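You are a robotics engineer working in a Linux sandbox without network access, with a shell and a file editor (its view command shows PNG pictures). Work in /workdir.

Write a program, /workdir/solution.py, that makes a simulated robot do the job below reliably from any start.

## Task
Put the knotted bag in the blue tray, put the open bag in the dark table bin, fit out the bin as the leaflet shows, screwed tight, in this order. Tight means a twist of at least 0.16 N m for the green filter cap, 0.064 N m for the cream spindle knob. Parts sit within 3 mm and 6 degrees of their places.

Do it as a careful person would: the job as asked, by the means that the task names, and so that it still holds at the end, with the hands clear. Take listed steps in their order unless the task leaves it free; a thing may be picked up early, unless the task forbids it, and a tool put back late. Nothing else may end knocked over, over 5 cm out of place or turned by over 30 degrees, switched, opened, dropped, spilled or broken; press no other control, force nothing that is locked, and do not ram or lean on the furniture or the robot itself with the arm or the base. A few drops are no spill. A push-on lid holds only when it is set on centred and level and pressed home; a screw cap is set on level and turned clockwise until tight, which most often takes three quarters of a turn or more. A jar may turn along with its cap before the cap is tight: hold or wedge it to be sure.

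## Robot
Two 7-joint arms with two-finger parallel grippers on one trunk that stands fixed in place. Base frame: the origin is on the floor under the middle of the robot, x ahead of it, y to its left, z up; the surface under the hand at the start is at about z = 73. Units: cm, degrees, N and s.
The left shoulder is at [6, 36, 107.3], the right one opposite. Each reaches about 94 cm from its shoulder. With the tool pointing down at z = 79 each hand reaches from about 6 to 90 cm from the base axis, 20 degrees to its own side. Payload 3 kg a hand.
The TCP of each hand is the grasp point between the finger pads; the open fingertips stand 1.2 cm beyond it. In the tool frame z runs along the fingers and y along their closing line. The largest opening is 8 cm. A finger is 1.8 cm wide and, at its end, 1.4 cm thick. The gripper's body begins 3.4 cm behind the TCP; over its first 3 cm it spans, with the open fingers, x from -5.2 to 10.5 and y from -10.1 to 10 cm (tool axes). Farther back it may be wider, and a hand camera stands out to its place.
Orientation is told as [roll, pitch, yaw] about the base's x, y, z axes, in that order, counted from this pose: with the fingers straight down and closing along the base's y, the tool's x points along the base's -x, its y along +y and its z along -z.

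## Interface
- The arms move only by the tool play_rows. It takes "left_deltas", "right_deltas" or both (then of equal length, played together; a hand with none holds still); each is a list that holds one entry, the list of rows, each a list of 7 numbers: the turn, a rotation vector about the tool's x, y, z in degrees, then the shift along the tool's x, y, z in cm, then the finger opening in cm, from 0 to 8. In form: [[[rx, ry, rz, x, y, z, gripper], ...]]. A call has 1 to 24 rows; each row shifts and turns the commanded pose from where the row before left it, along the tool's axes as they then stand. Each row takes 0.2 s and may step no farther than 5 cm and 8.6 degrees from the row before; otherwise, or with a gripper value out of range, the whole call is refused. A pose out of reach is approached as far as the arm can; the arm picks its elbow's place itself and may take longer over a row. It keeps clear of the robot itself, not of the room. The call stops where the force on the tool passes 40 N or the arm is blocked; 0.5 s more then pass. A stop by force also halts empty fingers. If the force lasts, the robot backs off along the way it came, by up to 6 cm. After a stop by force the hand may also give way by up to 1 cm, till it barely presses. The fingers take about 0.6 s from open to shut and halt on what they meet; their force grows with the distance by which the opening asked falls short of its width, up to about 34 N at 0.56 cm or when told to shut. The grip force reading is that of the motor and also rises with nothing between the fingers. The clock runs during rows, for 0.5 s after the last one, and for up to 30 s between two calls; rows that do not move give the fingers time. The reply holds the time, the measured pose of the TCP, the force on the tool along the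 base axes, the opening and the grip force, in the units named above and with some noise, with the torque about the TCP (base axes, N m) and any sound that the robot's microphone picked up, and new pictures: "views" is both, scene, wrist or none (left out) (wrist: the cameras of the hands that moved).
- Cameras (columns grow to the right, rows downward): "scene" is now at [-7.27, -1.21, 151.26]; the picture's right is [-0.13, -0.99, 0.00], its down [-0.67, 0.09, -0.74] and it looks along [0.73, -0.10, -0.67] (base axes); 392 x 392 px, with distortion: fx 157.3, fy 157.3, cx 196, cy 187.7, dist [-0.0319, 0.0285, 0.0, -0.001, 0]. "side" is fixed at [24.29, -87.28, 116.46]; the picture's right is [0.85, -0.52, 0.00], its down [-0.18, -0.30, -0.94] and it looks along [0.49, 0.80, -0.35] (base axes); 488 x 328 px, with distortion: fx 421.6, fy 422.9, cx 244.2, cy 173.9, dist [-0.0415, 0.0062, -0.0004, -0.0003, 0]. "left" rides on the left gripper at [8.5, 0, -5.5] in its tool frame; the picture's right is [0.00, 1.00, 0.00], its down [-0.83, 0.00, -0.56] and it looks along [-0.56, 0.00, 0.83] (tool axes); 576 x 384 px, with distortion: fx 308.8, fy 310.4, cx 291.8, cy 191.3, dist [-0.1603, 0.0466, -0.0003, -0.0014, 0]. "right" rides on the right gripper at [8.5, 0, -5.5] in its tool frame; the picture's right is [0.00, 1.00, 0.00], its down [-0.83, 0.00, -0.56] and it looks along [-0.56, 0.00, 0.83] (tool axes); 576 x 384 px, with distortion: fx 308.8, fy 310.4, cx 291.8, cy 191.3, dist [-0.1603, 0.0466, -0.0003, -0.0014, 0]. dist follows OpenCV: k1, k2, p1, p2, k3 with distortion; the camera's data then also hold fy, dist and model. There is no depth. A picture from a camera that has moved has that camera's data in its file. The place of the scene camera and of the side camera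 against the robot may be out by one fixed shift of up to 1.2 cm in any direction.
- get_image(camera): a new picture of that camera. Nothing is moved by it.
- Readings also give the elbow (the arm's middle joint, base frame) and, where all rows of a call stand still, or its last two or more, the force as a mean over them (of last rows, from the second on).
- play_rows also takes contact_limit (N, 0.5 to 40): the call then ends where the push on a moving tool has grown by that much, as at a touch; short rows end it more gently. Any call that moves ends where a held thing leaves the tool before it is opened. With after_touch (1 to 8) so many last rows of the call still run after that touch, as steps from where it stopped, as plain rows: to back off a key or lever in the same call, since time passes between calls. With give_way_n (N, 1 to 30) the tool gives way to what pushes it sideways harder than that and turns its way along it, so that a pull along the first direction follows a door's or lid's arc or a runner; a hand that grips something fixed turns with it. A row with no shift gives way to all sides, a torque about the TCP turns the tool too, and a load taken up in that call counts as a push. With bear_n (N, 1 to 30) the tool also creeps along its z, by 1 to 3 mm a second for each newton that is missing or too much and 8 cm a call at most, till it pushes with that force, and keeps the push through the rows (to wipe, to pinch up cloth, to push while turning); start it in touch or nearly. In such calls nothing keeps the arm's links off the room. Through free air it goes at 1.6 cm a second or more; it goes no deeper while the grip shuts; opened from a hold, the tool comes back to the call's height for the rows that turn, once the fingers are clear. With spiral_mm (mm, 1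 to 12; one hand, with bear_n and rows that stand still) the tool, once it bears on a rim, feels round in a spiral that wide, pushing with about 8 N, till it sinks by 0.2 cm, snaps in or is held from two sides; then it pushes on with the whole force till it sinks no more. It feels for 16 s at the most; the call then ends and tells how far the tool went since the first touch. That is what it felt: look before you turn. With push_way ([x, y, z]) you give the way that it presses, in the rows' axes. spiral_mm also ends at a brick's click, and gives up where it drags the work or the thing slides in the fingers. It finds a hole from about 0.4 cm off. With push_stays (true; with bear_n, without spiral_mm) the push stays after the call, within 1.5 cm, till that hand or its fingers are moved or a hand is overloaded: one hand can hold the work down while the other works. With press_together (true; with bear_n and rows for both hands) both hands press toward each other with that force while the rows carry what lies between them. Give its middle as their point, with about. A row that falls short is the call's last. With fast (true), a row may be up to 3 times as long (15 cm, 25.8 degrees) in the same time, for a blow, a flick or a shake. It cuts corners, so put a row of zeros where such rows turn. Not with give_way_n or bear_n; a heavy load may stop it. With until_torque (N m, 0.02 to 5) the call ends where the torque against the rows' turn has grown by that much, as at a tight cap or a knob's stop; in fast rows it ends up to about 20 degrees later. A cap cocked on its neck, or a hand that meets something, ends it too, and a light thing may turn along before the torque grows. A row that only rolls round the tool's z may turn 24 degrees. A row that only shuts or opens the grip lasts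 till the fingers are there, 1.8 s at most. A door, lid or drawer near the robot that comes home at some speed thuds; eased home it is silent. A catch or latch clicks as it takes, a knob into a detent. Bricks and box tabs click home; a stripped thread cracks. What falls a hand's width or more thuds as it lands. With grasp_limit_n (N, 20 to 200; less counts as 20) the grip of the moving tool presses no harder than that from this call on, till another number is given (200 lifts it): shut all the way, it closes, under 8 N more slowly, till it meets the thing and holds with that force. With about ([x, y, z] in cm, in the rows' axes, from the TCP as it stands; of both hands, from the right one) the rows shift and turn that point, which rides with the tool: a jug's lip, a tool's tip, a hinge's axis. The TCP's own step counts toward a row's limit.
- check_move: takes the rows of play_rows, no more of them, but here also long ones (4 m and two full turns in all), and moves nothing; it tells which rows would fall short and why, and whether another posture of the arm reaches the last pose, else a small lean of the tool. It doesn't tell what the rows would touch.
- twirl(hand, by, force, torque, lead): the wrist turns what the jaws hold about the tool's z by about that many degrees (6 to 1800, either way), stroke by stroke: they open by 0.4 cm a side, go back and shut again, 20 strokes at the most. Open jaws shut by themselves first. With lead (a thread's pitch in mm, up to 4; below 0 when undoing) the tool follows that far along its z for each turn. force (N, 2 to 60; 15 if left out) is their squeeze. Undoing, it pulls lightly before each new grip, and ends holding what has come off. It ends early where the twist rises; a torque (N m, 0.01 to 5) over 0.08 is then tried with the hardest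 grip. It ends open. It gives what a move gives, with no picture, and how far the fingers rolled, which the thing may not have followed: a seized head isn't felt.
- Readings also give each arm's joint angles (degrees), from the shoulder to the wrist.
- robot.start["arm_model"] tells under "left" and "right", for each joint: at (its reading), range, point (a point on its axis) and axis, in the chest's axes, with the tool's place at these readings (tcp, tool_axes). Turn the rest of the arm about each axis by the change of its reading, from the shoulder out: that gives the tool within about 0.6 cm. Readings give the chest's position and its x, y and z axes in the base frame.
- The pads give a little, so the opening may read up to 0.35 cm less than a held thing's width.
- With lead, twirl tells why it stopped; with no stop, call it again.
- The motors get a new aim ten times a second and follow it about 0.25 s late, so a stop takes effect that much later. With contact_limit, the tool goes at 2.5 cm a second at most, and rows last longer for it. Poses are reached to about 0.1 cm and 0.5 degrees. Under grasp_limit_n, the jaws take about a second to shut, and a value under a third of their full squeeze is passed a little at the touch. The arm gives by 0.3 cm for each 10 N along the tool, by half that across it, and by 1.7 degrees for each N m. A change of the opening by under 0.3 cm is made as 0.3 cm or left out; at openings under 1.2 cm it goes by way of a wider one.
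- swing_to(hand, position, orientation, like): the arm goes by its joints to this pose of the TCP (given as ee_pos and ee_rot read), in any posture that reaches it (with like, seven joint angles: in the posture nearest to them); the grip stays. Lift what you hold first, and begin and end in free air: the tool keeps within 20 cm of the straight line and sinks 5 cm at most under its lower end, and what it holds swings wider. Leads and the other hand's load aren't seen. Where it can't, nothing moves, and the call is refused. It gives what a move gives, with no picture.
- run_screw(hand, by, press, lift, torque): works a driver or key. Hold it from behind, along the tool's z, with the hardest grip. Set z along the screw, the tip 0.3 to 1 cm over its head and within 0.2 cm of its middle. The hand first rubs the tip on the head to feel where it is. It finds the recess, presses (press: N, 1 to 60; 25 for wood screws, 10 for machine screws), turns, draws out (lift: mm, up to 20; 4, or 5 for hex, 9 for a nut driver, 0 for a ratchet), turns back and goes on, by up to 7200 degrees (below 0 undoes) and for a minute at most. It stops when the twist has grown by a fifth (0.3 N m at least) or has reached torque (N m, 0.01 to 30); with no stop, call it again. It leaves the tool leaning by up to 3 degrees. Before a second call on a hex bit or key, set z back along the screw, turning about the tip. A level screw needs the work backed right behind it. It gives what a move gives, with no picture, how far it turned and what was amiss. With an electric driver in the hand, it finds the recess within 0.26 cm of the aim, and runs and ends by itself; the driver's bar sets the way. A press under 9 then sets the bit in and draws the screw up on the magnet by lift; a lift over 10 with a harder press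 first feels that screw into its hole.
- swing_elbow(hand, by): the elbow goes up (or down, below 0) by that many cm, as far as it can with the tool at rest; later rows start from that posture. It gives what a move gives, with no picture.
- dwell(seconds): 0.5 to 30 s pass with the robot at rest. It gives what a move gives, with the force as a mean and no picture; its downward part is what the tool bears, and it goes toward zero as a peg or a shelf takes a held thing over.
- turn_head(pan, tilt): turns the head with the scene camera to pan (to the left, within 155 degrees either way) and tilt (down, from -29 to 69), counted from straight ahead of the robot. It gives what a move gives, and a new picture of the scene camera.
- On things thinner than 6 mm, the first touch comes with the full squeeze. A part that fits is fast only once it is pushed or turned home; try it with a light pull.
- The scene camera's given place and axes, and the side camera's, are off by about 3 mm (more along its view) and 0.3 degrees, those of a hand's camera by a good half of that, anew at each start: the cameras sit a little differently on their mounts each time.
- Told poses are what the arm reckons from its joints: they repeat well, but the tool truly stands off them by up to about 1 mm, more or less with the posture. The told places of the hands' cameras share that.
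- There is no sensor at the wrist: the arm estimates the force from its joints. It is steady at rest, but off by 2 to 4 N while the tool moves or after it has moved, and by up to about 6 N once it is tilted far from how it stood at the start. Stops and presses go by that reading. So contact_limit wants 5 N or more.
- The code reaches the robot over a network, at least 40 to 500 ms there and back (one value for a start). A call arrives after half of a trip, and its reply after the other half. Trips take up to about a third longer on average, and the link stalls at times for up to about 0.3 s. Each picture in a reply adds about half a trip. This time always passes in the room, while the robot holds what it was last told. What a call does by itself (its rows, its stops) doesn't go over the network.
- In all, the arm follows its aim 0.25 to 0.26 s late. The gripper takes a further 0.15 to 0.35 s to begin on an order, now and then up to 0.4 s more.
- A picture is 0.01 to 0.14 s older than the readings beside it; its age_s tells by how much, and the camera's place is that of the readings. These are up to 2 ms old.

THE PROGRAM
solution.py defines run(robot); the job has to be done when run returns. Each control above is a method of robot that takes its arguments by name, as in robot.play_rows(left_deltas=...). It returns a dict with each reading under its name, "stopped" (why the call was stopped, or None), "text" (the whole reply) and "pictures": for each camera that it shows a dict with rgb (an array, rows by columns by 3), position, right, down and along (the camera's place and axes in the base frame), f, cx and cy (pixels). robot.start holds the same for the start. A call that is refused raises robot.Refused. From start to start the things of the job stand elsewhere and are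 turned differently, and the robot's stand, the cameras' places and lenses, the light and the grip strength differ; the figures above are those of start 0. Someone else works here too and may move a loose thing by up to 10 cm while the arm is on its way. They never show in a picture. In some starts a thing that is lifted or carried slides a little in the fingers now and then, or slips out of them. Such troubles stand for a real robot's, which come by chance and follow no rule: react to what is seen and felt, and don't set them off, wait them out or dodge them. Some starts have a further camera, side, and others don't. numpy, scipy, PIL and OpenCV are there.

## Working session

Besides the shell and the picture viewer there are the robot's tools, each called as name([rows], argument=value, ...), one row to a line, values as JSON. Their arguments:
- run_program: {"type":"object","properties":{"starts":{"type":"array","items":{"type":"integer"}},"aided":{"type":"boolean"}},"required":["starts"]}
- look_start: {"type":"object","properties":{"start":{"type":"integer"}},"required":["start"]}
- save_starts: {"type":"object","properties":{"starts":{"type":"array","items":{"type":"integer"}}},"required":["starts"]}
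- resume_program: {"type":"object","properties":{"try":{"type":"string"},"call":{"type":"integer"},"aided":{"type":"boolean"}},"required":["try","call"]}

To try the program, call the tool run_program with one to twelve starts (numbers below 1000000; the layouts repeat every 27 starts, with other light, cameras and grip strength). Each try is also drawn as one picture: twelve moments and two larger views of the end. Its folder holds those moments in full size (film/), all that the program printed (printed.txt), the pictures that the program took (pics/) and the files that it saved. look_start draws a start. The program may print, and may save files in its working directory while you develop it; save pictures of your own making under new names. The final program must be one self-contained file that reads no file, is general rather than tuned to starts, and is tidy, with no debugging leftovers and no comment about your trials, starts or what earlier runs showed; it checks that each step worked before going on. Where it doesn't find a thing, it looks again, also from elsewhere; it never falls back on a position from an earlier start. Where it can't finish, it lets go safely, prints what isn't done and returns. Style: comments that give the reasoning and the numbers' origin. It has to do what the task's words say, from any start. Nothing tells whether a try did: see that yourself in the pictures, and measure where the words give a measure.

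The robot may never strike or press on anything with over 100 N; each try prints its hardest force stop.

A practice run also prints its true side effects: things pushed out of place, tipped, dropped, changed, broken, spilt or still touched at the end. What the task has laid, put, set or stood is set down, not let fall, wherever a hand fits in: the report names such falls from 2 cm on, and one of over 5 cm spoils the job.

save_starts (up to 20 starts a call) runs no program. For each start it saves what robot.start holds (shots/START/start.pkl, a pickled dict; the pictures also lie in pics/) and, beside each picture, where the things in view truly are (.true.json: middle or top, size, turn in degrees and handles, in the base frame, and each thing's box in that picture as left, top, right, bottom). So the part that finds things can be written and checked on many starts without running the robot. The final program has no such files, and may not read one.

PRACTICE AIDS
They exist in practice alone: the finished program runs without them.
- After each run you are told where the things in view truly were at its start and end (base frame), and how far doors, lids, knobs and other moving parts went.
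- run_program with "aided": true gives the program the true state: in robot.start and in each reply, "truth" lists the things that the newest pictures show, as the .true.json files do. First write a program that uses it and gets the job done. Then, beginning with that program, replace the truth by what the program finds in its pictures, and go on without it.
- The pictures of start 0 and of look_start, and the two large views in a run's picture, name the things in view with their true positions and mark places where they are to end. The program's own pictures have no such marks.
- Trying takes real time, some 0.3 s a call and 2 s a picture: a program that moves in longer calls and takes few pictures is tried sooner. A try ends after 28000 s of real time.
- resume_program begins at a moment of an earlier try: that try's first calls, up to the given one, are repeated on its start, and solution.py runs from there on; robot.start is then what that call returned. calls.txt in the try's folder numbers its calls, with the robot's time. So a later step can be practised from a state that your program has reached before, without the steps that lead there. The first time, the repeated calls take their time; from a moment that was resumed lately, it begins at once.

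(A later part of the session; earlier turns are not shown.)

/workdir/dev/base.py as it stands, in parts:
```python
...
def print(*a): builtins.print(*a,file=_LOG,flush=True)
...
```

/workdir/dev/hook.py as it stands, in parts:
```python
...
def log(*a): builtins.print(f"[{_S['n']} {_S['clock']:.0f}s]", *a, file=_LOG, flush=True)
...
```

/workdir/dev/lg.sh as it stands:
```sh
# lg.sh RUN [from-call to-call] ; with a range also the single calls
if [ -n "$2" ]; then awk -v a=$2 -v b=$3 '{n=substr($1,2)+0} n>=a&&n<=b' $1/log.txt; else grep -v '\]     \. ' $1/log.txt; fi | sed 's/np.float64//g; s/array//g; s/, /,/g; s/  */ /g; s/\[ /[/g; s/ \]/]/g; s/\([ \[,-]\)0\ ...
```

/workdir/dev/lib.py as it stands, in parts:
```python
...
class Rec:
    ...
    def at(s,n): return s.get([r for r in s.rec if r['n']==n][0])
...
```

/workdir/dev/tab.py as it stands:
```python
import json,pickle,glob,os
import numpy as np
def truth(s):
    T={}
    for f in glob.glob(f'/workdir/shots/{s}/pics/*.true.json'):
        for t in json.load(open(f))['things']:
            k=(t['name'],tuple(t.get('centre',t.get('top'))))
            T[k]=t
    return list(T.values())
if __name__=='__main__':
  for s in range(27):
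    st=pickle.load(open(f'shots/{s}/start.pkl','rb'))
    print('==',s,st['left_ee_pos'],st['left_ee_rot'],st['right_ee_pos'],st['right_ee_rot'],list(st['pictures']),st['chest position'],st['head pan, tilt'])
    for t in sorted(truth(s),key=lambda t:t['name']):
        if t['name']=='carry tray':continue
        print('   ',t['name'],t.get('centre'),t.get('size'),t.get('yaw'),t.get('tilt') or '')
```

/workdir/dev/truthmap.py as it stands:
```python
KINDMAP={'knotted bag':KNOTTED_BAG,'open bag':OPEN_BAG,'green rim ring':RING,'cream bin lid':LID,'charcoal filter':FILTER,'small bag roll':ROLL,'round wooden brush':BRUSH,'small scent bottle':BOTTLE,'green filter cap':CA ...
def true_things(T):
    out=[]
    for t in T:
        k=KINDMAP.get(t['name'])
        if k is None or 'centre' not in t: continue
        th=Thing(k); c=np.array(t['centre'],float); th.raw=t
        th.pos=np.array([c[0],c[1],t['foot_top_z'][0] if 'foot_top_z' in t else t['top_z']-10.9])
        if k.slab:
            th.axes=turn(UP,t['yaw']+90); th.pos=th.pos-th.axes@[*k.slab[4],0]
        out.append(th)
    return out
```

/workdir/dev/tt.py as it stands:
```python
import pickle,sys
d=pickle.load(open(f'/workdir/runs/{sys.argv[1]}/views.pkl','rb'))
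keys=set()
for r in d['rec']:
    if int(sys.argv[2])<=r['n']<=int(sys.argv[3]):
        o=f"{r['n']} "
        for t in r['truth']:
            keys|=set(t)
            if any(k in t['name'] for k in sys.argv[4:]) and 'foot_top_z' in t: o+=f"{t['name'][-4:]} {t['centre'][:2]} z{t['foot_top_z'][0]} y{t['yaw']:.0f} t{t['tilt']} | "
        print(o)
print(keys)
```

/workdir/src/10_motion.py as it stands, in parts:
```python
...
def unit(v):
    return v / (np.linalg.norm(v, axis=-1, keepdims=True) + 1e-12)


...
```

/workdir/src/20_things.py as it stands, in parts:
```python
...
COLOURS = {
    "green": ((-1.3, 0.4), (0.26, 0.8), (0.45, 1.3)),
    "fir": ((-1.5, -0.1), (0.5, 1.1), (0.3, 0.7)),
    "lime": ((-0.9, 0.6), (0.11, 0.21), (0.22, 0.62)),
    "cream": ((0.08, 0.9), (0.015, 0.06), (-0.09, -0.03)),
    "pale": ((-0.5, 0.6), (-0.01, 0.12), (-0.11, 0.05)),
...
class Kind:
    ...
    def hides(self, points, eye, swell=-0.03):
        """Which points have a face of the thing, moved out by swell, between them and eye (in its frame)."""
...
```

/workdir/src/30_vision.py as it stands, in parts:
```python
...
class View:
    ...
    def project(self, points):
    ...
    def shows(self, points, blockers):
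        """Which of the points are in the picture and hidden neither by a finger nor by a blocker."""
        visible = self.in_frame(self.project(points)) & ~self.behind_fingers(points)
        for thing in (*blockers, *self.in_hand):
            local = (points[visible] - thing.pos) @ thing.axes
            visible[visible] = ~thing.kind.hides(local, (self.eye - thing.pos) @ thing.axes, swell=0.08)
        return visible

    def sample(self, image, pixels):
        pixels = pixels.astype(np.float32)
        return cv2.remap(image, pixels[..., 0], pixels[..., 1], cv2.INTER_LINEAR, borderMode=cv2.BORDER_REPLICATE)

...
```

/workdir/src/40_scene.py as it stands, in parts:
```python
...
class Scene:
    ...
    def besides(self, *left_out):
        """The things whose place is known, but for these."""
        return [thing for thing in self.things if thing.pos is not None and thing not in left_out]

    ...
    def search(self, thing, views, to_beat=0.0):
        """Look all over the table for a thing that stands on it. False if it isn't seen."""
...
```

```bash
cd /workdir && cat > dev/tw.py <<'E'
import re,sys,numpy as np
for f in sys.argv[1:]:
    L=[]; W=[]
    for l in open(f+'/log.txt'):
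        m=re.search(r'\] w (\S+)',l)
        if m: W.append(float(m[1]))
        if 'torques' in l and 'File' not in l:
            L.append((l.split('torques')[1].split()[1],float(l.split('torques')[1].split()[2]),np.array(re.findall(r'float64\((.*?)\)',l),float),W[-7:]))
    print(f[-8:])
    for a,b in zip(L[::2],L[1::2]): print(f"   {a[0]}{a[1]:.0f}:{np.mean(np.sort(b[2])[-3:]-np.sort(a[2])[-3:]):.2f}/{np.mean(b[2][2:]-a[2][2:]):.2f}",*b[3])
E
python dev/tw.py runs/020_start{5,26,3,13,22}
```

```text
0_start5
   cap540:0.32/0.33 4.82 4.82 4.82 4.82 4.82 4.82 4.82
   knob2155:0.23/0.25 2.71 2.66 2.64 2.57 2.6 2.64 2.66
   knob2175:0.22/0.15 2.68 2.73 2.75 2.75 2.73 2.68 2.64
_start26
   cap560:0.33/0.33 4.83 4.83 4.83 4.83 4.83 4.83 4.83
   knob2160:-0.09/-0.12 2.74 2.74 2.74 2.7 2.66 2.62 2.58
   knob2200:0.00/-0.08 2.7 2.7 2.66 2.62 2.62 2.58 2.58
   knob2240:-0.01/-0.01 3.72 3.72 3.72 3.72 3.72 3.72 3.72
   knob2265:-0.23/-0.16 3.72 3.72 3.72 3.72 3.72 3.72 3.72
0_start3
   cap540:0.26/0.36 4.89 4.89 4.89 4.89 4.89 4.89 4.89
   cap705:0.30/0.29 4.73 4.73 4.75 4.75 4.75 4.75 4.75
   knob2160:0.20/0.21 2.57 2.57 2.57 2.63 2.67 2.72 2.74
   knob2160:0.26/0.26 2.63 2.68 2.73 2.74 2.74 2.72 2.68
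_start13
   cap560:0.50/0.36 4.81 4.81 4.81 4.81 4.81 4.81 4.81
   knob2145:0.24/0.14 2.71 2.71 2.71 2.69 2.67 2.62 2.6
   knob2160:0.28/0.33 2.74 2.69 2.67 2.6 2.6 2.65 2.69
_start22
   cap560:0.40/0.43 4.89 4.89 4.89 4.89 4.89 4.89 4.89
   knob2145:0.10/0.08 2.76 2.76 2.76 2.76 2.73 2.67 2.63
   knob2230:0.13/0.09 2.7 2.72 2.74 2.74 2.72 2.68 2.63
   knob2315:0.11/0.10 2.7 2.73 2.74 2.74 2.72 2.67 2.61
   knob2400:0.19/0.10 2.68 2.72 2.74 2.74 2.72 2.68 2.63
   knob2160:0.16/0.08 2.7 2.73 2.76 2.74 2.72 2.67 2.61
   knob2250:0.24/0.20 2.7 2.73 2.74 2.74 2.72 2.67 2.6
```

```bash
cd /workdir && cat dev/ch.sh; sh dev/ch.sh runs/020_start26 "spindle knob" | tail -12; sh dev/lg.sh runs/020_start26 583 668 | cut -c1-150; ls runs/020_start26
```

```text
# ch.sh RUN name: when the truth of a thing changed
python dev/tt.py $1 0 99999 "$2" | grep -v '^{' | awk '{k=$0; sub(/^[0-9]+ /,"",k); if(k!=p && k!="") printf "%s", $0; if(k!="")p=k}'; echo

[583 1066s] . r 1 [81.52 -1.69 83.63] [.3 -29.8 71.3] F [-.3 -1.4 .8] T [.47,.17,-.11] w 3.69
[584 1066s] . r 1 [81.51 -1.73 83.7] [.2 -29.8 68.3] F [-2.2 -.3 -.8] T [.36,.12,-.37] w 3.69
[585 1067s] . r 1 [81.5 -1.75 83.62] [.3 -29.8 64.9] F [-1.8 -2.2 .2] T [.3,.08,-.06] w 3.69
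[585 1067s] torques spindle knob 2160.0 [(-.27),(-.03),(0.14),(-.11),(-.37),(-.06)]
[586 1069s] . r 4 [81.61 -1.64 83.7] [-.2 -29.8 85.2] F [.4 . 1.6] T [.12,.32,-.13] w 3.69
[587 1071s] . r 1 [81.56 -1.61 83.63] [-.1 -29.8 85.] F [-2.5 1.2 .6] T [.24,.27,-.19] w 2.74 grasp_l=20
[588 1072s] . r 1 [81.59 -1.65 83.63] [. -29.8 81.7] F [-3.9 1.2 1.3] T [.19,.06,-.02] w 2.74
[589 1073s] . r 1 [81.61 -1.72 83.64] [. -29.9 78.4] F [-.6 .1 1.9] T [.08,.26,-.03] w 2.74
[590 1074s] . r 1 [81.66 -1.68 83.64] [-.2 -30. 75.2] F [1.1 2.5 1.8] T [.12,.24,-.17] w 2.7
[591 1075s] . r 1 [81.69 -1.72 83.64] [-.3 -30.1 71.9] F [1.6 1.4 -1.5] T [.48,.1,-.22] w 2.66
[592 1076s] . r 1 [81.71 -1.75 83.64] [-.4 -30.2 68.3] F [4.9 1.9 1.9] T [.08,.46,-.21] w 2.62
[593 1077s] . r 1 [81.7 -1.78 83.62] [-.6 -30.3 65.4] F [2.9 -1.6 1.4] T [.27,.32,-.27] w 2.58
[593 1077s] torques spindle knob 2160.0 [(-.02),(-.03),(-.17),(-.22),(-.21),(-.27)]
[594 1079s] . r 4 [81.55 -1.7 83.59] [.5 -29.7 84.9] F [.7 1.5 .4] T [.02,.39,-.02] w 3.69
[595 1081s] . r 1 [81.53 -1.69 83.6] [.6 -29.7 84.6] F [-1.1 -1.3 1.1] T [.25,.2,-.05] w 2.74 grasp_l=20
[596 1082s] . r 3 [81.63 -1.66 83.62] [.3 -29.9 64.6] F [4.2 .6 .6] T [.43,.2,-.18] w 2.58
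[597 1085s] . r 4 [81.47 -1.81 83.72] [. -29.8 85.2] F [-1.2 -1.1 .1] T [.31,.13,-.18] w 3.69
[598 1086s] . r 1 [81.55 -1.8 83.71] [.1 -29.8 81.7] F [1.7 .8 .8] T [.16,.29,-.09] w 3.69
[599 1087s] . r 1 [81.51 -1.8 83.7] [.1 -29.8 78.3] F [-1.8 -.6 .5] T [.36,.09,-.15] w 3.69
[600 1088s] . r 1 [81.46 -1.75 83.65] [.1 -29.9 75.1] F [-1.6 -.1 -1.4] T [.33,.25,-.17] w 3.69
[601 1088s] . r 1 [81.53 -1.78 83.64] [.2 -29.8 71.8] F [-.7 .3 1.4] T [.27,.21,-.31] w 3.69
[602 1089s] . r 1 [81.53 -1.75 83.74] [.1 -29.9 68.5] F [1.4 -1.3 .5] T [.31,.47,-.01] w 3.69
[603 1090s] . r 1 [81.45 -1.77 83.65] [.3 -29.9 65.1] F [.5 -1.7 .6] T [.49,.49,-.05] w 3.69
[603 1090s] torques spindle knob 2200.0 [(-.09),(-.15),(-.17),(-.31),(-.01),(-.05)]
[604 1092s] . r 4 [81.6 -1.64 83.69] [.1 -30.2 84.9] F [. -1.1 1.] T [.16,.27,-.16] w 3.69
[605 1093s] . r 1 [81.54 -1.69 83.64] [. -30.3 84.8] F [-2.4 .8 1.5] T [.32,.18,-.29] w 2.7 grasp_l=20
[606 1094s] . r 1 [81.59 -1.67 83.64] [.1 -30. 81.9] F [-.9 .7 .4] T [.25,.25,.04] w 2.7
[607 1096s] . r 1 [81.65 -1.64 83.64] [. -30.3 78.2] F [2.8 4.7 .7] T [.36,.55,-.03] w 2.66
[608 1096s] . r 1 [81.66 -1.66 83.64] [. -30.4 75.2] F [.9 1.8 .3] T [.24,.36,-.15] w 2.62
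[609 1097s] . r 1 [81.71 -1.63 83.65] [-.2 -30.3 71.7] F [1.8 3.5 -.6] T [.33,.15,-.23] w 2.62
[610 1099s] . r 1 [81.72 -1.73 83.65] [-.3 -30. 68.2] F [1.7 1.2 -1.3] T [.28,.23,-.29] w 2.58
[611 1100s] . r 1 [81.76 -1.73 83.65] [-.5 -30.1 65.2] F [6.1 4. .3] T [.18,.53,-.21] w 2.58
[611 1100s] torques spindle knob 2200.0 [(0.04),(-.03),(-.15),(-.23),(-.29),(-.21)]
[612 1102s] . r 4 [81.46 -1.78 83.69] [.3 -30.1 84.8] F [-.8 -2.1 .4] T [.34,.11,-.19] w 3.69
[613 1104s] . r 1 [81.43 -1.75 83.7] [.4 -30. 84.7] F [-4.6 -2.7 2.7] T [.19,.2,-.13] w 2.7 grasp_l=20
[614 1105s] . r 3 [81.64 -1.68 83.73] [.2 -30.5 64.9] F [5.1 3.3 1.4] T [.13,.15,-.12] w 2.55
[615 1108s] . r 4 [81.45 -1.75 83.56] [.3 -29.7 85.] F [-2. -.4 1.4] T [.17,.04,-.24] w 3.72
[616 1109s] . r 1 [81.45 -1.77 83.54] [.3 -29.7 81.2] F [.4 .4 -.6] T [.18,.43,-.14] w 3.72
[617 1110s] . r 1 [81.44 -1.8 83.56] [.4 -29.7 78.2] F [-.2 -.7 -.2] T [.31,.44,-.09] w 3.72
[618 1110s] . r 1 [81.46 -1.78 83.55] [.4 -29.7 74.5] F [-1.9 -.6 -.3] T [.21,.29,-.17] w 3.72
[619 1111s] . r 1 [81.44 -1.79 83.55] [.4 -29.7 71.3] F [-.8 .5 -.7] T [.27,.07,-.16] w 3.72
[620 1112s] . r 1 [81.46 -1.74 83.58] [.4 -29.7 68.] F [-.8 -.8 -1.3] T [.51,.05,-.06] w 3.72
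[621 1113s] . r 1 [81.44 -1.77 83.56] [.5 -29.7 64.8] F [1.5 -.2 1.] T [.4,.43,-.18] w 3.72
[621 1113s] torques spindle knob 2240.0 [(-.14),(-.09),(-.17),(-.16),(-.06),(-.18)]
[622 1115s] . r 4 [81.65 -1.76 83.62] [-.2 -29.7 84.9] F [-1.3 .3 .] T [.22,.23,-.04] w 3.72
[623 1116s] . r 1 [81.6 -1.64 83.67] [-.1 -29.7 84.7] F [-4. .9 1.5] T [.3,.06,-.23] w 2.51 grasp_l=20
[624 1118s] . r 1 [81.67 -1.62 83.68] [. -29.8 81.8] F [2.3 2.5 -.1] T [.26,.33,-.15] w 2.47
[625 1120s] . r 1 [81.71 -1.6 83.72] [.1 -29.9 78.1] F [.9 7.1 .] T [.08,.22,-.2] w 2.39
[625 1120s] TROUBLE the spindle knob left the fingers
[625 1120s] recover spindle knob
[625 1120s] leave 
[626 1122s] . r 1 [81.73 -1.5 83.78] [-.1 -30. 78.2] F [.2 .1 -.3] T [.28,.13,.0] w 3.38 grasp_l=200
[627 1124s] . r 7 [81.61 -1.76 93.66] [-.1 -30. 78.2] F [-.7 -.7 -.7] T [.27,.22,-.24] w 3.38
[627 1124s] survey
[628 1128s] . r 17 [68.84 -19.01 108.53] [.1 15. .1] F [.2 -1. .3] T [.12,.21,-.13] w 8.02
[629 1131s] . l 10 [68.81 24.94 108.43] [-.1 15.2 .1] F [2. .1 .9] T [.01,.06,.06] w 7.98
[630 1133s] . l 1 [68.8 24.83 108.4] [-.1 15.2 .1] F [1.9 .1 .9] T [-.02,.02,.09] w 7.98 views=wrist
[631 1134s] . r 1 [68.83 -18.99 108.55] [.1 15. .3] F [-.2 .3 1.7] T [-.13,.23,-.18] w 8.02 views=wrist
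[632 1136s] . l 4 [75.7 35.93 105.44] [. 8.2 -.2] F [-1.4 1.1 2.2] T [-.29,-.23,-.03] w 7.98
[633 1137s] . r 4 [75.61 -30.09 105.36] [. 8.2 -.4] F [-2.3 -.7 .7] T [-.03,-.01,-.23] w 8.02
[634 1138s] . l 1 [75.69 35.96 105.45] [.1 8.2 -.1] F [-.9 1.5 1.7] T [-.27,-.23,.04] w 7.98 views=wrist
[635 1139s] . r 1 [75.6 -30.07 105.36] [-.1 8.2 -.5] F [-.9 -.5 .] T [.08,.22,-.19] w 8.02 views=wrist
[635 1139s] fit bin 4 merit .43 edges .52 [78.17 7.22 73.88] d [-.19 -1.24 .] axis [. . 1.] yaw -.8 ERR [-.13 -.18 -.02] yaw -91.0 tilt 0
[635 1139s] fit tray 4 merit .27 edges .54 [70.6 37.26 74.03] d [.2 -.02 .] axis [. . 1.] yaw -.1 ERR [-.1 .06 .13] yaw -90.0 tilt 0
[635 1139s] fit scent bottle 4 merit .53 edges .75 [79.58 -31.14 73.9] d [.04 . .] axis [. . 1.] yaw .0 ERR [-.02 -.14 .] yaw -90.0 tilt 0
[635 1139s] fit brush 4 merit .58 edges .67 [69.57 -31.15 73.9] d [.03 .01 .] axis [. . 1.] yaw .0 ERR [-.03 -.15 .] yaw -90.0 tilt 0
[635 1139s] fit spindle knob 4 merit .31 edges .54 [73.75 -17.78 73.9] d [.04 .03 .] axis [. . 1.] yaw .0 ERR [-.05 -.18 .] yaw 16.0 tilt 0
[635 1139s] hunt spindle knob
[635 1139s] make_out spindle knob 4 ((0.33),([85.59, .32,75.25]),([.75, .67,-.])) ((0.3),([86.08, .77,74.43]),([.75,.66,.])) 23.9s ERR [4.19 3.22 -6.6
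[636 1167s] . l 10 [44.99 47. 104.86] [.1 -.5 -.1] F [.4 .6 1.] T [-.01,-.19,.05] w 7.98
[637 1170s] . r 9 [79.77 -2.01 97.79] [. -9.8 25.3] F [.1 .2 .3] T [.23,.06,-.26] w 8.02
[638 1171s] . r 1 [79.78 -2.06 97.79] [.1 -9.9 25.2] F [-.5 .6 1.1] T [.1,.28,-.2] w 8.02 views=wrist
[639 1172s] . r 1 [79.99 -1.94 97.75] [.1 -9.9 25.2] F [-1.5 .5 .5] T [.16,-.02,-.23] w 8.02
[640 1173s] . r 1 [80. -1.95 97.76] [.1 -9.9 25.2] F [-1.6 .4 .4] T [.18,-.03,-.22] w 8.02 views=wrist
[640 1173s] fit spindle knob 2 merit .53 edges .87 [81.38 -2.92 81.89] d [.05 .1 -.02] axis [. . 1.] yaw .0 ERR [-.02 -.02 -.01] yaw -7.0 tilt 0
[640 1173s] STEP spindle knob
[640 1173s] grip spindle knob ('right',1.92,5.6,([80.,-40., .]),-40,90.0) .2s
[641 1177s] . r 15 [81.35 -3.08 91.75] [-.5 -39.9 80.1] F [-.1 -1.9 .4] T [.45,.27,.0] w 8.02
[642 1178s] . r 1 [81.33 -3.07 91.73] [-.5 -39.8 80.1] F [-.6 -1.5 .5] T [.31,.21,.08] w 8.02 views=wrist
[642 1178s] fit spindle knob 1 merit .67 edges .84 [81.39 -2.99 81.93] d [.07 .03 .02] axis [. . 1.] yaw .0 ERR [-.01 -.09 .03] yaw -7.0 tilt 0
[643 1181s] . r 12 [81.41 -2.91 86.26] [-.3 -40.3 80.] F [-3.2 .4 1.1] T [.03,.0,-.34] w 5.59 contact=8.0
[644 1182s] . r 1 [81.4 -2.93 86.24] [-.3 -40.3 80.] F [-2.9 .1 1.7] T [.04,-.01,-.29] w 5.59 views=wrist
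[644 1182s] fit spindle knob 1 merit .38 edges .92 [81.4 -2.97 81.92] d [. .02 -.01] axis [. . 1.] yaw .0 ERR [-. -.07 .02] yaw -7.0 tilt 0
[644 1182s] fit spindle knob 2 merit .59 edges .87 [81.4 -2.97 81.92] d [-. -.01 .] axis [. . 1.] yaw .0 ERR [-. -.07 .02] yaw -7.0 tilt 0
[645 1184s] . r 6 [81.35 -3.02 83.63] [.4 -39.9 79.9] F [-1.5 .7 .7] T [.19,.11,-.09] w 5.59 contact=8.0
[646 1186s] . r 1 [81.37 -3.04 83.67] [.4 -39.9 79.8] F [-1.5 -1.1 .8] T [.25,.14,-.21] w 2.7 grasp_l=200
[646 1186s] screw spindle knob
[647 1188s] . r 3 [81.38 -3.03 83.64] [.3 -39.9 90.3] F [-.2 .8 -.6] T [.09,.34,-.2] w 3.69
[648 1189s] . r 1 [81.39 -2.99 83.66] [.2 -39.9 90.2] F [4. 1.8 .3] T [.09,.37,-.11] w 2.74 grasp_l=20
[649 1192s] . r 4 [81.34 -3.08 83.64] [-.1 -40.1 65.3] F [-3. -2.4 1.6] T [.3,.43,-.02] w 2.62
[650 1194s] . r 5 [81.36 -2.82 83.72] [. -40. 89.8] F [-2.2 -.9 -.2] T [.2,-.01,-.29] w 3.72
[651 1195s] . r 1 [81.43 -2.84 83.71] [.1 -40. 85.7] F [.2 -2.9 .6] T [.46,.21,-.16] w 3.72
[652 1196s] . r 1 [81.46 -2.84 83.71] [.1 -40. 81.4] F [-2. -.8 .4] T [.39,.06,-.2] w 3.72
[653 1197s] . r 1 [81.43 -2.85 83.68] [.2 -40. 77.3] F [.1 -1.7 .9] T [.17,.37,.0] w 3.72
[654 1198s] . r 1 [81.42 -2.84 83.67] [.3 -40. 72.9] F [-.5 .7 2.] T [.13,.27,-.17] w 3.72
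[655 1199s] . r 1 [81.49 -2.89 83.67] [.2 -40.1 69.1] F [-1.9 -.5 .6] T [.3,.13,-.17] w 3.72
[656 1200s] . r 1 [81.46 -2.84 83.7] [.3 -40.2 64.4] F [-.6 . 1.4] T [.09,.36,-.25] w 3.72
[656 1200s] torques spindle knob 2265.0 [(-.16),(-.2),(0.0),(-.17),(-.17),(-.25)]
[657 1201s] . r 5 [81.3 -2.9 83.69] [-.2 -39.9 90.4] F [-1.2 . -.1] T [.32,.15,-.21] w 3.72
[658 1203s] . r 1 [81.39 -2.96 83.72] [-.3 -39.9 90.3] F [-.7 -.4 -.2] T [.28,.24,-.2] w 2.7 grasp_l=20
[659 1204s] . r 1 [81.38 -2.93 83.71] [-.5 -39.9 86.8] F [2.1 .1 .2] T [.21,.27,.08] w 2.74
[660 1205s] . r 1 [81.34 -2.89 83.72] [-.2 -39.9 82.3] F [2.3 1.9 .2] T [.41,.32,.09] w 2.74
[661 1206s] . r 1 [81.35 -3. 83.72] [-.2 -40. 78.2] F [.5 .7 -1.5] T [.3,.27,.06] w 2.74
[662 1207s] . r 1 [81.36 -2.95 83.72] [-.2 -40. 74.1] F [-1.2 -.2 .2] T [.32,.37,.06] w 2.7
[663 1208s] . r 1 [81.33 -3.03 83.71] [-.2 -39.6 69.7] F [-6. -1.8 .2] T [.53,.24,-.19] w 2.66
[664 1209s] . r 1 [81.28 -3.1 83.7] [.1 -39.7 65.4] F [-6.2 -1.9 -1.5] T [.41,.34,-.2] w 2.62
[664 1209s] torques spindle knob 2265.0 [(0.08),(0.09),(0.06),(0.06),(-.19),(-.2)]
[664 1209s] leave 
[665 1210s] . r 1 [81.29 -3.11 83.71] [. -39.7 65.4] F [-2. -.1 -1.7] T [.29,.27,-.3] w 3.61 grasp_l=200
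[666 1212s] . r 4 [81.32 -2.92 87.68] [. -39.7 65.4] F [-1. -.8 -.5] T [.42,.19,-.23] w 3.61
[667 1214s] . r 2 [81.4 -2.97 91.69] [.1 -39.8 65.3] F [-1.4 -.1 -.5] T [.31,.32,-.17] w 7.98
[668 1214s] . r 1 [81.4 -2.97 91.68] [.1 -39.8 65.3] F [-1.4 -.2 -.4] T [.3,.31,-.19] w 7.98 views=wrist
[668 1214s] fit bin 1 merit .05 edges .78 [78.27 7.25 73.89] d [.06 -.03 .] axis [. . 1.] yaw -1.1 ERR [-.03 -.15 -.01] yaw -91.0 tilt 0
[668 1214s] fit bin 1 merit -.17 edges .30 [76.38 13.49 73.9] d [-.62 -.51 .] axis [. . 1.] yaw -17.2 ERR [-1.92 6.09 .] yaw -91.0 tilt 0
[668 1214s] fit bin 1 merit -.43 edges .25 [74.08 21.07 73.9] d [1.08 .07 .] axis [. . 1.] yaw -24.2 ERR [-4.22 13.67 .] yaw -91.0 tilt 0
[668 1214s] fit bin 1 merit -.30 edges .25 [77.12 11.05 73.9] d [.12 -.95 .] axis [. . 1.] yaw -24.2 ERR [-1.18 3.65 .] yaw -91.0 tilt 0
[668 1214s] search bin False ((0.2020050709392772),) 1.0s
[668 1214s] fit spindle knob 1 merit .63 edges .89 [81.34 -2.96 81.9] d [-.04 .05 -.02] axis [. . 1.] yaw .0 ERR [-.06 -.06 .] yaw -7.0 tilt 0
[668 1214s] STEP spindle knob
[668 1214s] grip spindle knob ('right',.74,5.6,([95.,-25., .]),-25,110.0) .6s
calls.txt
film
film.png
log.txt
pics
printed.txt
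solution.py
views.pklTraceback (most recent call last):
  File "/workdir/dev/tt.py", line 2, in <module>
    d=pickle.load(open(f'/workdir/runs/{sys.argv[1]}/views.pkl','rb'))
                  ~~~~^^^^^^^^^^^^^^^^^^^^^^^^^^^^^^^^^^^^^^^^^^^^^^^
FileNotFoundError: [Errno 2] No such file or directory: '/workdir/runs/runs/020_start26/views.pkl'
```

```bash
cd /workdir && cat > dev/sw.py <<'E'
# strokes of knobs in which the width changed
import re,sys,numpy as np
for f in sys.argv[1:]:
    on=False; out=''
    for l in open(f+'/log.txt'):
        if ' screw spindle' in l: on=True; tot=0; pw=None; out+='\n   '+l.split()[0]; shut=False
        elif ' leave' in l: 
            if on: out+=f' END{tot:.0f}'
            on=False
        m=re.search(r'\. [lr] \d+ \[(.*?)\] \[(.*?)\].*\] w (\S+)',l)
        if on and m:
            y=float(m[2].split()[2]); w=float(m[3])
            if pw is not None and pw<3 and w<3:
                tot+=py-y
                if abs(w-pw)>.015: out+=f' {tot:.0f}:{w-pw:+.2f}'
            pw,py=w,y
    print(f[-8:],out.replace('0.','.'))
E
python dev/sw.py runs/020_start{5,26,3,13,22}; sh dev/ch.sh 020_start5 "dark table bin"
```

```text
0_start5 
   [287 60:-.03 100:-.02 360:-.03 380:-.02 560:-.03 720:-.03 960:-.02 1040:-.02 1080:-.02 1221:-.02 1321:-.04 1482:-.02 1583:-.02 1623:-.02 1703:-.02 1743:-.02 1822:-.02 1842:-.02 1963:-.03 2023:-.02 2043:-.03 END2083
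   [676 49:+.04 74:-.03 78:-.05 82:-.02 87:-.07 91:+.03 95:+.04 99:+.02 END99
   [742 526:-.02 751:-.02 826:-.02 902:-.02 1127:-.05 1352:-.02 1578:-.02 1653:-.02 1804:-.02 2029:-.03 2104:-.02 2180:-.13 2184:+.05 2190:+.02 2200:-.02 2205:-.05 2210:-.04 END2210
_start26 
   [248 704:-.04 843:-.04 904:-.04 1064:-.04 1124:-.04 1285:-.04 1325:-.04 1505:-.04 1565:-.04 1904:-.04 1964:-.04 2105:-.04 2145:-.12 2165:-.16 2175:-.04 2178:-.04 2182:-.04 2185:-.04 2205:-.16 2211:-.04 2214:-.04 2221:-.04 2244:-.15 2247:-.04 2251:-.08 END2251
   [646 25:-.12 28:+.04 41:-.04 46:-.04 50:-.04 END50
   [685 75:-.04 150:-.04 1127:-.04 1277:-.04 1803:-.04 2178:+.04 2183:-.04 2188:-.08 2198:+.04 2203:+.08 2208:+.04 END2208
0_start3 
   [228 45:-.02 270:-.02 630:-.02 675:-.02 1350:-.02 2174:+.06 2179:+.04 2185:+.05 2190:+.02 END2190
   [410 120:-.02 240:-.02 602:-.02 1203:-.02 1684:-.02 2169:+.05 2175:+.05 2190:-.02 2195:-.04 END2195
_start13 
   [213 110:-.02 165:-.03 331:-.02 386:-.02 441:-.02 827:-.02 882:-.02 1157:-.03 1432:-.03 1652:-.02 2092:-.03 2147:-.02 2162:-.02 2167:-.02 2172:-.05 2177:-.02 END2177
   [369 80:-.02 240:-.02 641:-.02 842:-.03 881:-.02 922:-.02 1042:-.02 1202:-.02 1282:-.02 1321:-.02 1642:-.02 1723:-.02 1763:-.03 1922:-.02 2003:-.02 2163:+.09 2168:-.05 2173:-.02 2178:-.07 2187:+.05 2192:+.04 END2192
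_start22 
   [212 110:-.02 441:-.02 882:-.02 1488:-.02 1874:-.02 2150:-.02 2170:-.03 2175:-.06 2181:-.04 2236:+.05 2240:+.02 2245:+.02 2255:-.02 2260:-.04 2265:-.05 2320:+.07 2325:+.03 2340:-.02 2345:-.05 2350:-.06 2405:+.05 2410:+.04 2415:+.02 2425:-.02 2430:-.04 2435:-.05 END2435
   [419 662:-.02 1384:-.02 2171:+.03 2176:+.03 2181:-.02 2186:-.02 2191:-.05 2196:-.06 2256:+.04 2261:+.03 2276:-.02 2281:-.05 2287:-.07 END2287
2  bin [78.1, 3.0] z73.9 y-90 t0 | 224  bin [78.2, 3.0] z73.9 y-90 t0 | 612  bin [78.0, 1.9] z73.9 y-91 t0 | 850  bin [78.0, 1.7] z73.9 y-92 t0 | 
```

```bash
cd /workdir && cat > dev/sd.py <<'E'
import re,sys,numpy as np
np.set_printoptions(precision=3,suppress=True)
for f in sys.argv[1:]:
    on=False
    for l in open(f+'/log.txt'):
        if ' screw spindle' in l: on=True; D=[]; pw=None
        elif ' leave' in l: 
            if on and len(D)>10: D=np.array(D[4:-7]); print(f[-8:],len(D),D.mean(0),D.std(0)[:2])
            on=False
        m=re.search(r'\. [lr] \d+ \[(.*?)\] \[(.*?)\] F \[(.*?)\].*\] w (\S+)',l)
        if on and m:
            p=np.array(m[1].split()+m[2].split(),float); w=float(m[4])
            if pw is not None and pw<3 and w<3: D.append([*(p-pp),*np.array(m[3].split(),float)[:2]])
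            pw,pp=w,p
E
python dev/sd.py runs/020_start{5,26,3,13,22}; for s in 3 13 22 26; do sh dev/ch.sh 020_start$s "dark table bin"; done
```

```text
0_start5 99 [  0.078  -0.02   -0.006  -0.04   -0.195 -19.225   2.095  -0.837] [0.069 0.026]
0_start5 26 [  0.123  -0.046  -0.027   0.077  -0.158 -75.177   0.665  -1.665] [0.095 0.028]
_start26 119 [  0.054  -0.008  -0.005  -0.027  -0.174 -18.247   1.424   0.454] [0.056 0.022]
_start26 26 [  0.123  -0.028  -0.017   0.012  -0.119 -75.154   0.15   -0.885] [0.119 0.032]
0_start3 46 [  0.102   0.008  -0.013  -0.109  -0.098 -44.03    2.143   1.354] [0.068 0.016]
0_start3 33 [  0.049  -0.007  -0.021   0.103  -0.064 -60.167   0.412   0.745] [0.042 0.014]
_start13 37 [  0.085   0.014  -0.016   0.011  -0.143 -53.562   0.065  -0.184] [0.07  0.019]
_start13 52 [  0.027  -0.     -0.005  -0.015   0.079 -39.292  -0.833   0.175] [0.04  0.009]
_start22 58 [  0.058   0.005  -0.011   0.05   -0.052 -38.626   1.314  -0.931] [0.081 0.045]
_start22 40 [  0.024  -0.005  -0.02    0.048  -0.097 -51.902   0.352  -0.603] [0.065 0.03 ]
2  bin [73.1, 3.0] z73.9 y-90 t0 | 173  bin [73.2, 3.0] z73.9 y-90 t0 | 394  bin [73.2, 2.9] z73.9 y-91 t0 | 539  bin [73.2, 2.9] z73.9 y-92 t0 | 
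2  bin [73.1, -2.0] z73.9 y-90 t0 | 177  bin [73.2, -2.0] z73.9 y-90 t0 | 352  bin [73.2, -2.0] z73.9 y-91 t0 | 553  bin [73.3, -2.1] z73.9 y-91 t0 | 
2  bin [73.1, -2.0] z73.9 y-90 t0 | 153  bin [73.2, -2.0] z73.9 y-90 t0 | 405  bin [73.3, -2.0] z73.9 y-91 t0 | 566  bin [73.3, -2.0] z73.9 y-92 t0 | 
2  bin [78.1, 3.0] z73.9 y-90 t0 | 193  bin [78.3, 3.0] z73.9 y-90 t0 | 630  bin [78.2, 1.9] z73.9 y-91 t0 | 793  bin [78.1, 1.7] z73.9 y-92 t0 | 827  bin [78.2, 1.7] z73.9 y-92 t0 | 
```

```bash
cd /workdir && sh dev/lg.sh runs/020_start5 622 632 | cut -c1-170; sh dev/lg.sh runs/020_start5 647 656 | cut -c1-170;  sh dev/lg.sh runs/020_start5 668 677 | cut -c1-170; grep -n "^62[34]" runs/020_start5/calls.txt | cut -c1-300
```

```text
[622 1247s] . r 7 [78.27 -3.33 94.94] [.2 9.9 -155.1] F [2.2 -2. 1.8] T [.18,.24,.09] w 8.01
[623 1248s] . r 1 [78.27 -3.32 94.93] [.2 9.8 -155.2] F [2.4 -2.2 2.2] T [.19,.3,.11] w 8.01 views=wrist
[623 1248s] fit spindle knob 2 merit .53 edges .75 [81.23 -2.85 81.88] d [.02 .14 .02] axis [. . 1.] yaw .0 ERR [.03 .05 -.02] yaw -138.0 tilt 0
[623 1248s] STEP spindle knob
[623 1248s] grip spindle knob ('right',1.94,5.6,([80.,-40., .]),-40,90.0) .2s
[624 1251s] . r 24 [78.59 -3.41 94.74] [-.3 -2.2 173.5] F [1.8 -.1 .9] T [-.09,.12,-.1] w 8.01 right hand out of reach,approached as far as the arm can: row 7 (row 7: the
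[625 1252s] . r 2 [78.68 -3.47 94.42] [-.3 -2.2 173.6] F [1.6 -.5 1.4] T [-.12,.26,.03] w 8.01 right hand out of reach,approached as far as the arm can: row 2 (row 2: the
[626 1254s] . r 18 [78.56 -3.52 94.43] [-.2 -2.3 173.1] F [1.1 -.8 .9] T [.06,.07,-.04] w 8.01 right hand out of reach,approached as far as the arm can: row 1 (row 1: the
[627 1255s] . r 18 [78.48 -3.58 94.33] [-.2 -2.8 172.1] F [2.9 -1.6 1.2] T [.15,.25,-.01] w 8.01 right hand out of reach,approached as far as the arm can: row 1 (row 1: t
[628 1256s] . r 18 [78.45 -3.64 94.34] [-.3 -3.3 170.8] F [3.1 -1.6 1.4] T [.11,.32,.01] w 8.01 right hand out of reach,approached as far as the arm can: row 1 (row 1: th
[629 1257s] . r 18 [78.3 -3.71 94.31] [-.3 -3.7 169.8] F [2.9 -1.4 1.6] T [.12,.32,-.1] w 8.01 right hand out of reach,approached as far as the arm can: row 1 (row 1: the
[630 1258s] . r 17 [78.28 -3.69 94.21] [-.2 -3.7 168.8] F [1.5 -1.3 2.2] T [.06,.19,-.06] w 8.01 right hand out of reach,approached as far as the arm can: row 1 (row 1: t
[630 1258s] TROUBLE the right hand does not get to its place
[630 1258s] recover spindle knob
[630 1258s] leave 
[631 1259s] . r 1 [78.3 -3.69 94.22] [-.2 -3.7 168.8] F [1.7 -1.4 2.3] T [.07,.21,-.06] w 8.01 grasp_l=200
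[632 1260s] . r 7 [78.11 -3.8 96.92] [-.8 -3.8 168.9] F [.6 -.9 -.7] T [.06,.05,-.06] w 8.01 right hand out of reach,approached as far as the arm can: row 3 (row 3: the a
[632 1260s] survey
[647 1326s] . r 1 [77.96 -4.49 94.46] [. 10.3 -154.7] F [1.2 -1.7 .5] T [.08,.09,.03] w 8.01 views=wrist
[647 1326s] fit spindle knob 2 merit .48 edges .68 [81.24 -2.82 81.85] d [.03 .19 -.] axis [. . 1.] yaw .0 ERR [.04 .08 -.05] yaw -138.0 tilt 0
[647 1326s] STEP spindle knob
[647 1326s] grip spindle knob ('right',1.94,5.6,([80.,-40., .]),-40,90.0) .3s
[648 1329s] . r 24 [78.68 -4.1 94.25] [.2 -2.8 172.5] F [3. -.6 .6] T [-.07,.38,.08] w 8.01 right hand out of reach,approached as far as the arm can: row 7 (row 7: the ar
[649 1330s] . r 2 [78.77 -4.22 94.01] [.2 -2.7 172.6] F [2.5 . .8] T [-.16,.18,.05] w 8.01 right hand out of reach,approached as far as the arm can: row 2 (row 2: the arm
[650 1331s] . r 18 [78.64 -4.25 93.92] [.2 -3.2 171.5] F [2. . 1.] T [-.08,.19,.08] w 8.01 right hand out of reach,approached as far as the arm can: row 1 (row 1: the arm
[651 1332s] . r 18 [78.55 -4.35 93.95] [.2 -3.6 170.5] F [2.5 .8 .7] T [-.09,.23,-.05] w 8.01 right hand out of reach,approached as far as the arm can: row 1 (row 1: the 
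[652 1333s] . r 17 [78.56 -4.35 93.93] [.2 -3.6 170.1] F [2.8 .9 1.] T [-.13,.27,-.03] w 8.01 right hand out of reach,approached as far as the arm can: row 1 (row 1: the 
[653 1334s] . r 17 [78.43 -4.36 93.81] [.3 -4. 169.5] F [2.9 .4 .8] T [.05,.41,.04] w 8.01 right hand out of reach,approached as far as the arm can: row 1 (row 1: the arm
[654 1335s] . r 17 [78.37 -4.4 93.86] [. -4.4 168.3] F [2.8 .6 .4] T [-.13,.43,-.03] w 8.01 right hand out of reach,approached as far as the arm can: row 1 (row 1: the ar
[654 1335s] TROUBLE the right hand does not get to its place
[654 1335s] recover spindle knob
[654 1335s] leave 
[655 1336s] . r 1 [78.36 -4.4 93.82] [. -4.5 168.4] F [2.7 .7 .4] T [-.14,.42,-.02] w 8.01 grasp_l=200
[656 1338s] . r 7 [78.18 -4.48 95.9] [. -4.3 168.4] F [. -1.4 -.5] T [.03,.02,.08] w 8.01 right hand out of reach,approached as far as the arm can: row 2 (row 2: the arm 
[656 1338s] survey
[668 1386s] . r 1 [77.96 -.89 99.39] [. -10. 10.1] F [1.6 . -.3] T [-.09,.12,.12] w 8.01 views=wrist
[669 1388s] . r 1 [78.16 -.9 99.36] [. -10. 10.1] F [1.2 -.5 -.3] T [-.06,.05,.03] w 8.01
[670 1388s] . r 1 [78.17 -.91 99.39] [. -10. 10.1] F [1.4 -.5 -.3] T [-.05,.07,.03] w 8.01 views=wrist
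[670 1388s] fit spindle knob 2 merit .37 edges .85 [81.27 -2.93 81.81] d [.06 .09 -.04] axis [. . 1.] yaw .0 ERR [.07 -.03 -.09] yaw -138.0 tilt 0
[670 1388s] STEP spindle knob
[670 1388s] grip spindle knob ('right',1.92,5.6,([80.,-40., .]),-40,90.0) .2s
[671 1393s] . r 17 [81.18 -2.99 91.63] [-.1 -40.2 80.1] F [-1.8 -.4 .4] T [.2,-.15,-.27] w 8.01
[672 1394s] . r 1 [81.18 -3.02 91.57] [-.1 -40.1 80.] F [-.9 -.9 .3] T [.23,-.18,-.14] w 8.01 views=wrist
[672 1394s] fit spindle knob 1 merit .67 edges .85 [81.24 -2.92 81.89] d [.03 .09 .04] axis [. . 1.] yaw .0 ERR [.04 -.02 -.01] yaw -138.0 tilt 0
[673 1398s] . r 11 [81.19 -2.88 86.13] [-.1 -40.1 80.] F [.3 -1.9 -.2] T [.25,-.14,.06] w 5.61 contact=8.0
[674 1399s] . r 1 [81.2 -2.88 86.16] [-.1 -40.1 80.] F [.3 -1.9 .1] T [.24,-.15,.05] w 5.61 views=wrist
[674 1399s] fit spindle knob 1 merit .39 edges .94 [81.22 -2.9 81.89] d [-.01 .02 .] axis [. . 1.] yaw -.0 ERR [.02 -. -.01] yaw -138.0 tilt 0
[674 1399s] fit spindle knob 2 merit .60 edges .89 [81.23 -2.92 81.9] d [. -.02 .] axis [. . 1.] yaw -.0 ERR [.03 -.02 -.] yaw -138.0 tilt 0
[675 1401s] . r 6 [81.29 -2.93 83.59] [.6 -40. 79.6] F [.2 -.7 -.2] T [.16,-.13,.05] w 5.61 contact=8.0
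[676 1403s] . r 1 [81.25 -2.9 83.61] [.5 -40. 79.7] F [-.5 -.4 -.4] T [.22,-.14,.0] w 2.68 grasp_l=200
[676 1403s] screw spindle knob
[677 1405s] . r 3 [81.25 -2.89 83.66] [-.3 -39.5 90.1] F [-1.7 -.5 .2] T [.1,-.12,-.14] w 3.67
623:623 1248.4 s play_rows
624:624 1251.3 s play_rows
```

```bash
cd /workdir/dev && cat ov.py cm.py; sh lg.sh ../runs/020_start5 121 121 | cut -c1-170; sh lg.sh ../runs/020_start10 628 628 | cut -c1-170; python cm.py 020_start5:121:bottle 020_start10:628:bottle 020_start9:12:bin 2>&1 | tail -3; sh lg.sh ../runs/020_start9 | grep -A8 STEP | head -12 | cut -c1-150;  sh lg.sh ../runs/020_start17 | grep -A8 STEP | head -12 | cut -c1-150
```

```text
# ov.py run:n:thingname ... overlay of fit started from truth
from lib import *
NAMES={'knotted bag':'knotted bag','open bag':'open bag','rim ring':'green rim ring','lid':'cream bin lid','filter':'charcoal filter','bag roll':'small bag roll','brush':'round wooden brush','scent bottle':'small scent bottle','filter cap':'green filter cap','spindle knob':'cream spindle knob','tray':'blue tray','bin':'dark table bin'}
if __name__=='__main__':
  ims=[]; C={}
  for s in sys.argv[1:]:
    run,n,name=s.split(':'); R=C.get(run) or C.setdefault(run,Rec(run)); r,a,sc,part,v=R.at(int(n))
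    t=part if name in part.name else [t for t in sc.things if name in t.name][0]
    if t is a.held: pos,axes,m=t.pos,t.axes,0
    else: m,pos,axes=sc.fit(t,[v],t.pos,t.axes,1.)
    P=edges_of_kind(t.kind,sc.besides(t))(v,pos,axes)[0]
    ims.append(draw(v,P,size=330,g=.6,txt=f'{s} {m:.2f} {sc.colour_score(t,[v],pos,axes)[0]:.2f}'))
  save('../v/a.png',ims,4)
# cm.py run:n:name ... picture + likeness of the thing's colour
from lib import *
ims=[]
for s in sys.argv[1:]:
    run,n,name=s.split(':'); r,a,sc,part,v=Rec(run).at(int(n))
    t=[t for t in sc.things if name in t.name][0]
    im=np.clip(v.image,0,255).astype(np.uint8); l=(v.likeness(t.kind.colour)*255).astype(np.uint8)
    ims+=[cv2.resize(im[::-1,::-1],(432,288)),cv2.resize(np.dstack([l]*3)[::-1,::-1],(432,288))]
save('../v/a.png',ims,2)
[121 264s] . r 1 [67.67 -23.23 86.94] [-.1 -25.1 20.2] F [2.1 .2 -1.] T [.19,.07,-.11] w 8.01 views=wrist
[121 264s] fit filter cap 1 merit .55 edges .73 [67.73 -23.03 73.78] d [.08 .17 -.12] axis [. . 1.] yaw .0 ERR [.13 -.03 -.12] yaw -90.0 tilt 0
[121 264s] fit scent bottle 1 merit -.49 edges .66 [79.19 -28.48 73.9] d [.02 .09 .] axis [. . 1.] yaw .0 ERR [-.01 -.08 .] yaw -108.0 tilt 0
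[121 264s] search scent bottle False (0.1,) .0s
[121 264s] TROUBLE the scent bottle is no longer where it was
[121 264s] recover filter cap
[121 264s] leave 
[628 1263s] . r 1 [64.4 -35.87 88.28] [-.1 . 44.9] F [.8 .5 -2.2] T [.04,.09,.09] w 8.0 views=wrist
[628 1263s] fit brush 1 merit .52 edges .74 [64.62 -35.9 73.87] d [.13 . -.03] axis [. . 1.] yaw .0 ERR [-.08 .1 -.03] yaw -90.0 tilt 0
[628 1263s] fit scent bottle 1 merit -.29 edges .70 [72.62 -36.33 73.9] d [.05 -.05 .] axis [. . 1.] yaw .0 ERR [-.18 .07 .] yaw 22.0 tilt 0
[628 1263s] fit scent bottle 1 merit -.29 edges .71 [72.62 -36.33 73.9] d [.62 .67 .] axis [. . 1.] yaw .0 ERR [-.18 .07 .] yaw 22.0 tilt 0
[628 1263s] search scent bottle False (0.1,) .1s
[628 1263s] TROUBLE the scent bottle is no longer where it was
[628 1263s] recover brush
[628 1263s] leave 
    def at(s,n): return s.get([r for r in s.rec if r['n']==n][0])
                              ~~~~~~~~~~~~~~~~~~~~~~~~~~~~~~~^^^
IndexError: list index out of range
[10 16s] STEP knotted bag
[10 16s] grip knotted bag ('left',.38,5.800000000000001,([-5.,-15., -.]),-15,-5.0) .8s
[13 38s] fit bin 1 merit -.03 edges .64 [78.07 -1.47 73.9] d [.08 .14 .] axis [. . 1.] yaw -.3 ERR [-.03 .03 .] yaw -90.0 tilt 0
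[13 38s] fit bin 1 merit -.22 edges .34 [77.2 -.95 73.9] d [2.2 .05 .] axis [. . 1.] yaw 3.3 ERR [-.9 .55 .] yaw -90.0 tilt 0
[13 38s] fit bin 1 merit -.50 edges .18 [76.15 -18.09 73.9] d [-1.85 1.91 .] axis [. . 1.] yaw -70.1 ERR [-1.95 -16.59 .] yaw -90.0 tilt 0
[13 38s] fit bin 1 merit -.37 edges .23 [79.37 -.67 73.9] d [-1.63 -.67 .] axis [. . 1.] yaw 36.2 ERR [1.27 .83 .] yaw -90.0 tilt 0
[13 38s] search bin False ((0.11802896065085186),) 1.0s
[15 43s] fit bin 1 merit -.33 edges .72 [78.05 -1.48 73.9] d [-.01 -.01 .] axis [. . 1.] yaw -.1 ERR [-.05 .02 .] yaw -90.0 tilt 0
[15 43s] fit bin 1 merit -.15 edges .33 [71.71 -.73 73.9] d [-1.29 .27 .] axis [. . 1.] yaw -2.0 ERR [-6.39 .77 .] yaw -90.0 tilt 0
--
[25 60s] STEP knotted bag
[25 60s] grip knotted bag ('left',.38,5.800000000000001,([-5.,-15., -.]),-15,-5.0) .7s
[10 19s] STEP knotted bag
[10 19s] grip knotted bag ('left',.37,5.800000000000001,([.,-15., .]),-15,(0.0)) 1.0s
[13 41s] fit bin 1 merit -.02 edges .64 [73.04 -6.55 73.9] d [-.03 -.1 .] axis [. . 1.] yaw .1 ERR [-.06 -.05 .] yaw -90.0 tilt 0
[13 41s] fit bin 1 merit -.34 edges .24 [63.69 -14.62 73.9] d [-.31 -.62 .] axis [. . 1.] yaw 56.1 ERR [-9.41 -8.12 .] yaw -90.0 tilt 0
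[13 41s] fit bin 1 merit -.14 edges .38 [72.89 -6.58 73.9] d [1.89 -.58 .] axis [. . 1.] yaw 1.5 ERR [-.21 -.08 .] yaw -90.0 tilt 0
[13 41s] fit bin 1 merit -.37 edges .23 [83.07 -17.43 73.9] d [.07 -.43 .] axis [. . 1.] yaw 58.6 ERR [9.97 -10.93 .] yaw -90.0 tilt 0
[13 41s] search bin False ((0.1276768845846172),) .7s
[15 46s] fit bin 1 merit -.11 edges .67 [73.06 -6.54 73.9] d [.02 .01 .] axis [. . 1.] yaw .0 ERR [-.04 -.04 .] yaw -90.0 tilt 0
[15 46s] fit bin 1 merit -.34 edges .24 [71.03 -6.59 73.9] d [2.03 .41 .] axis [. . 1.] yaw 7.5 ERR [-2.07 -.09 .] yaw -90.0 tilt 0
--
[25 65s] STEP knotted bag
[25 65s] grip knotted bag ('left',.37,5.800000000000001,([.,-15., .]),-15,(0.0)) .9s
```

```bash
cd /workdir/dev && python cm.py 020_start5:121:bottle 020_start10:628:bottle 020_start9:15:bin 2>&1 | tail -3; cat > /tmp/a.py <<'E'
from lib import *
for run,n,name in (('020_start5',121,'bottle'),('020_start10',628,'bottle'),('020_start9',15,'bin')):
    r,a,sc,part,v=Rec(run).at(n); t=[t for t in sc.things if name in t.name][0]
    P,N,A,C=t.kind.paint; W=t.pos+P@t.axes.T; k=(C==t.kind.colour)&v.shows(W,sc.besides(t))&((unit(v.eye-W)*(N@t.axes.T)).sum(1)>.3)&~t.kind.hides(P,(v.eye-t.pos)@t.axes)
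    T=v.sample(v.tones,v.project(W[k])[None])[0]; print(run,k.sum(),np.percentile(T,[10,50,90],axis=0).T.round(2).tolist(),COLOURS[t.kind.colour], v.sample(v.image,v.project(W[k])[None])[0].mean(0))
E
PYTHONPATH=. python /tmp/a.py
```

```text
Traceback (most recent call last):
  File "/tmp/a.py", line 1, in <module>
    from lib import *
  File "/workdir/dev/lib.py", line 3, in <module>
    for _f in sorted(glob.glob('/workdir/src/*.py')): exec(compile(open(_f).read(),_f,'exec'))
                                                      ~~~~^^^^^^^^^^^^^^^^^^^^^^^^^^^^^^^^^^^^
  File "/workdir/src/00_head.py", line 19, in <module>
    import cv2
ModuleNotFoundError: No module named 'cv2'
```

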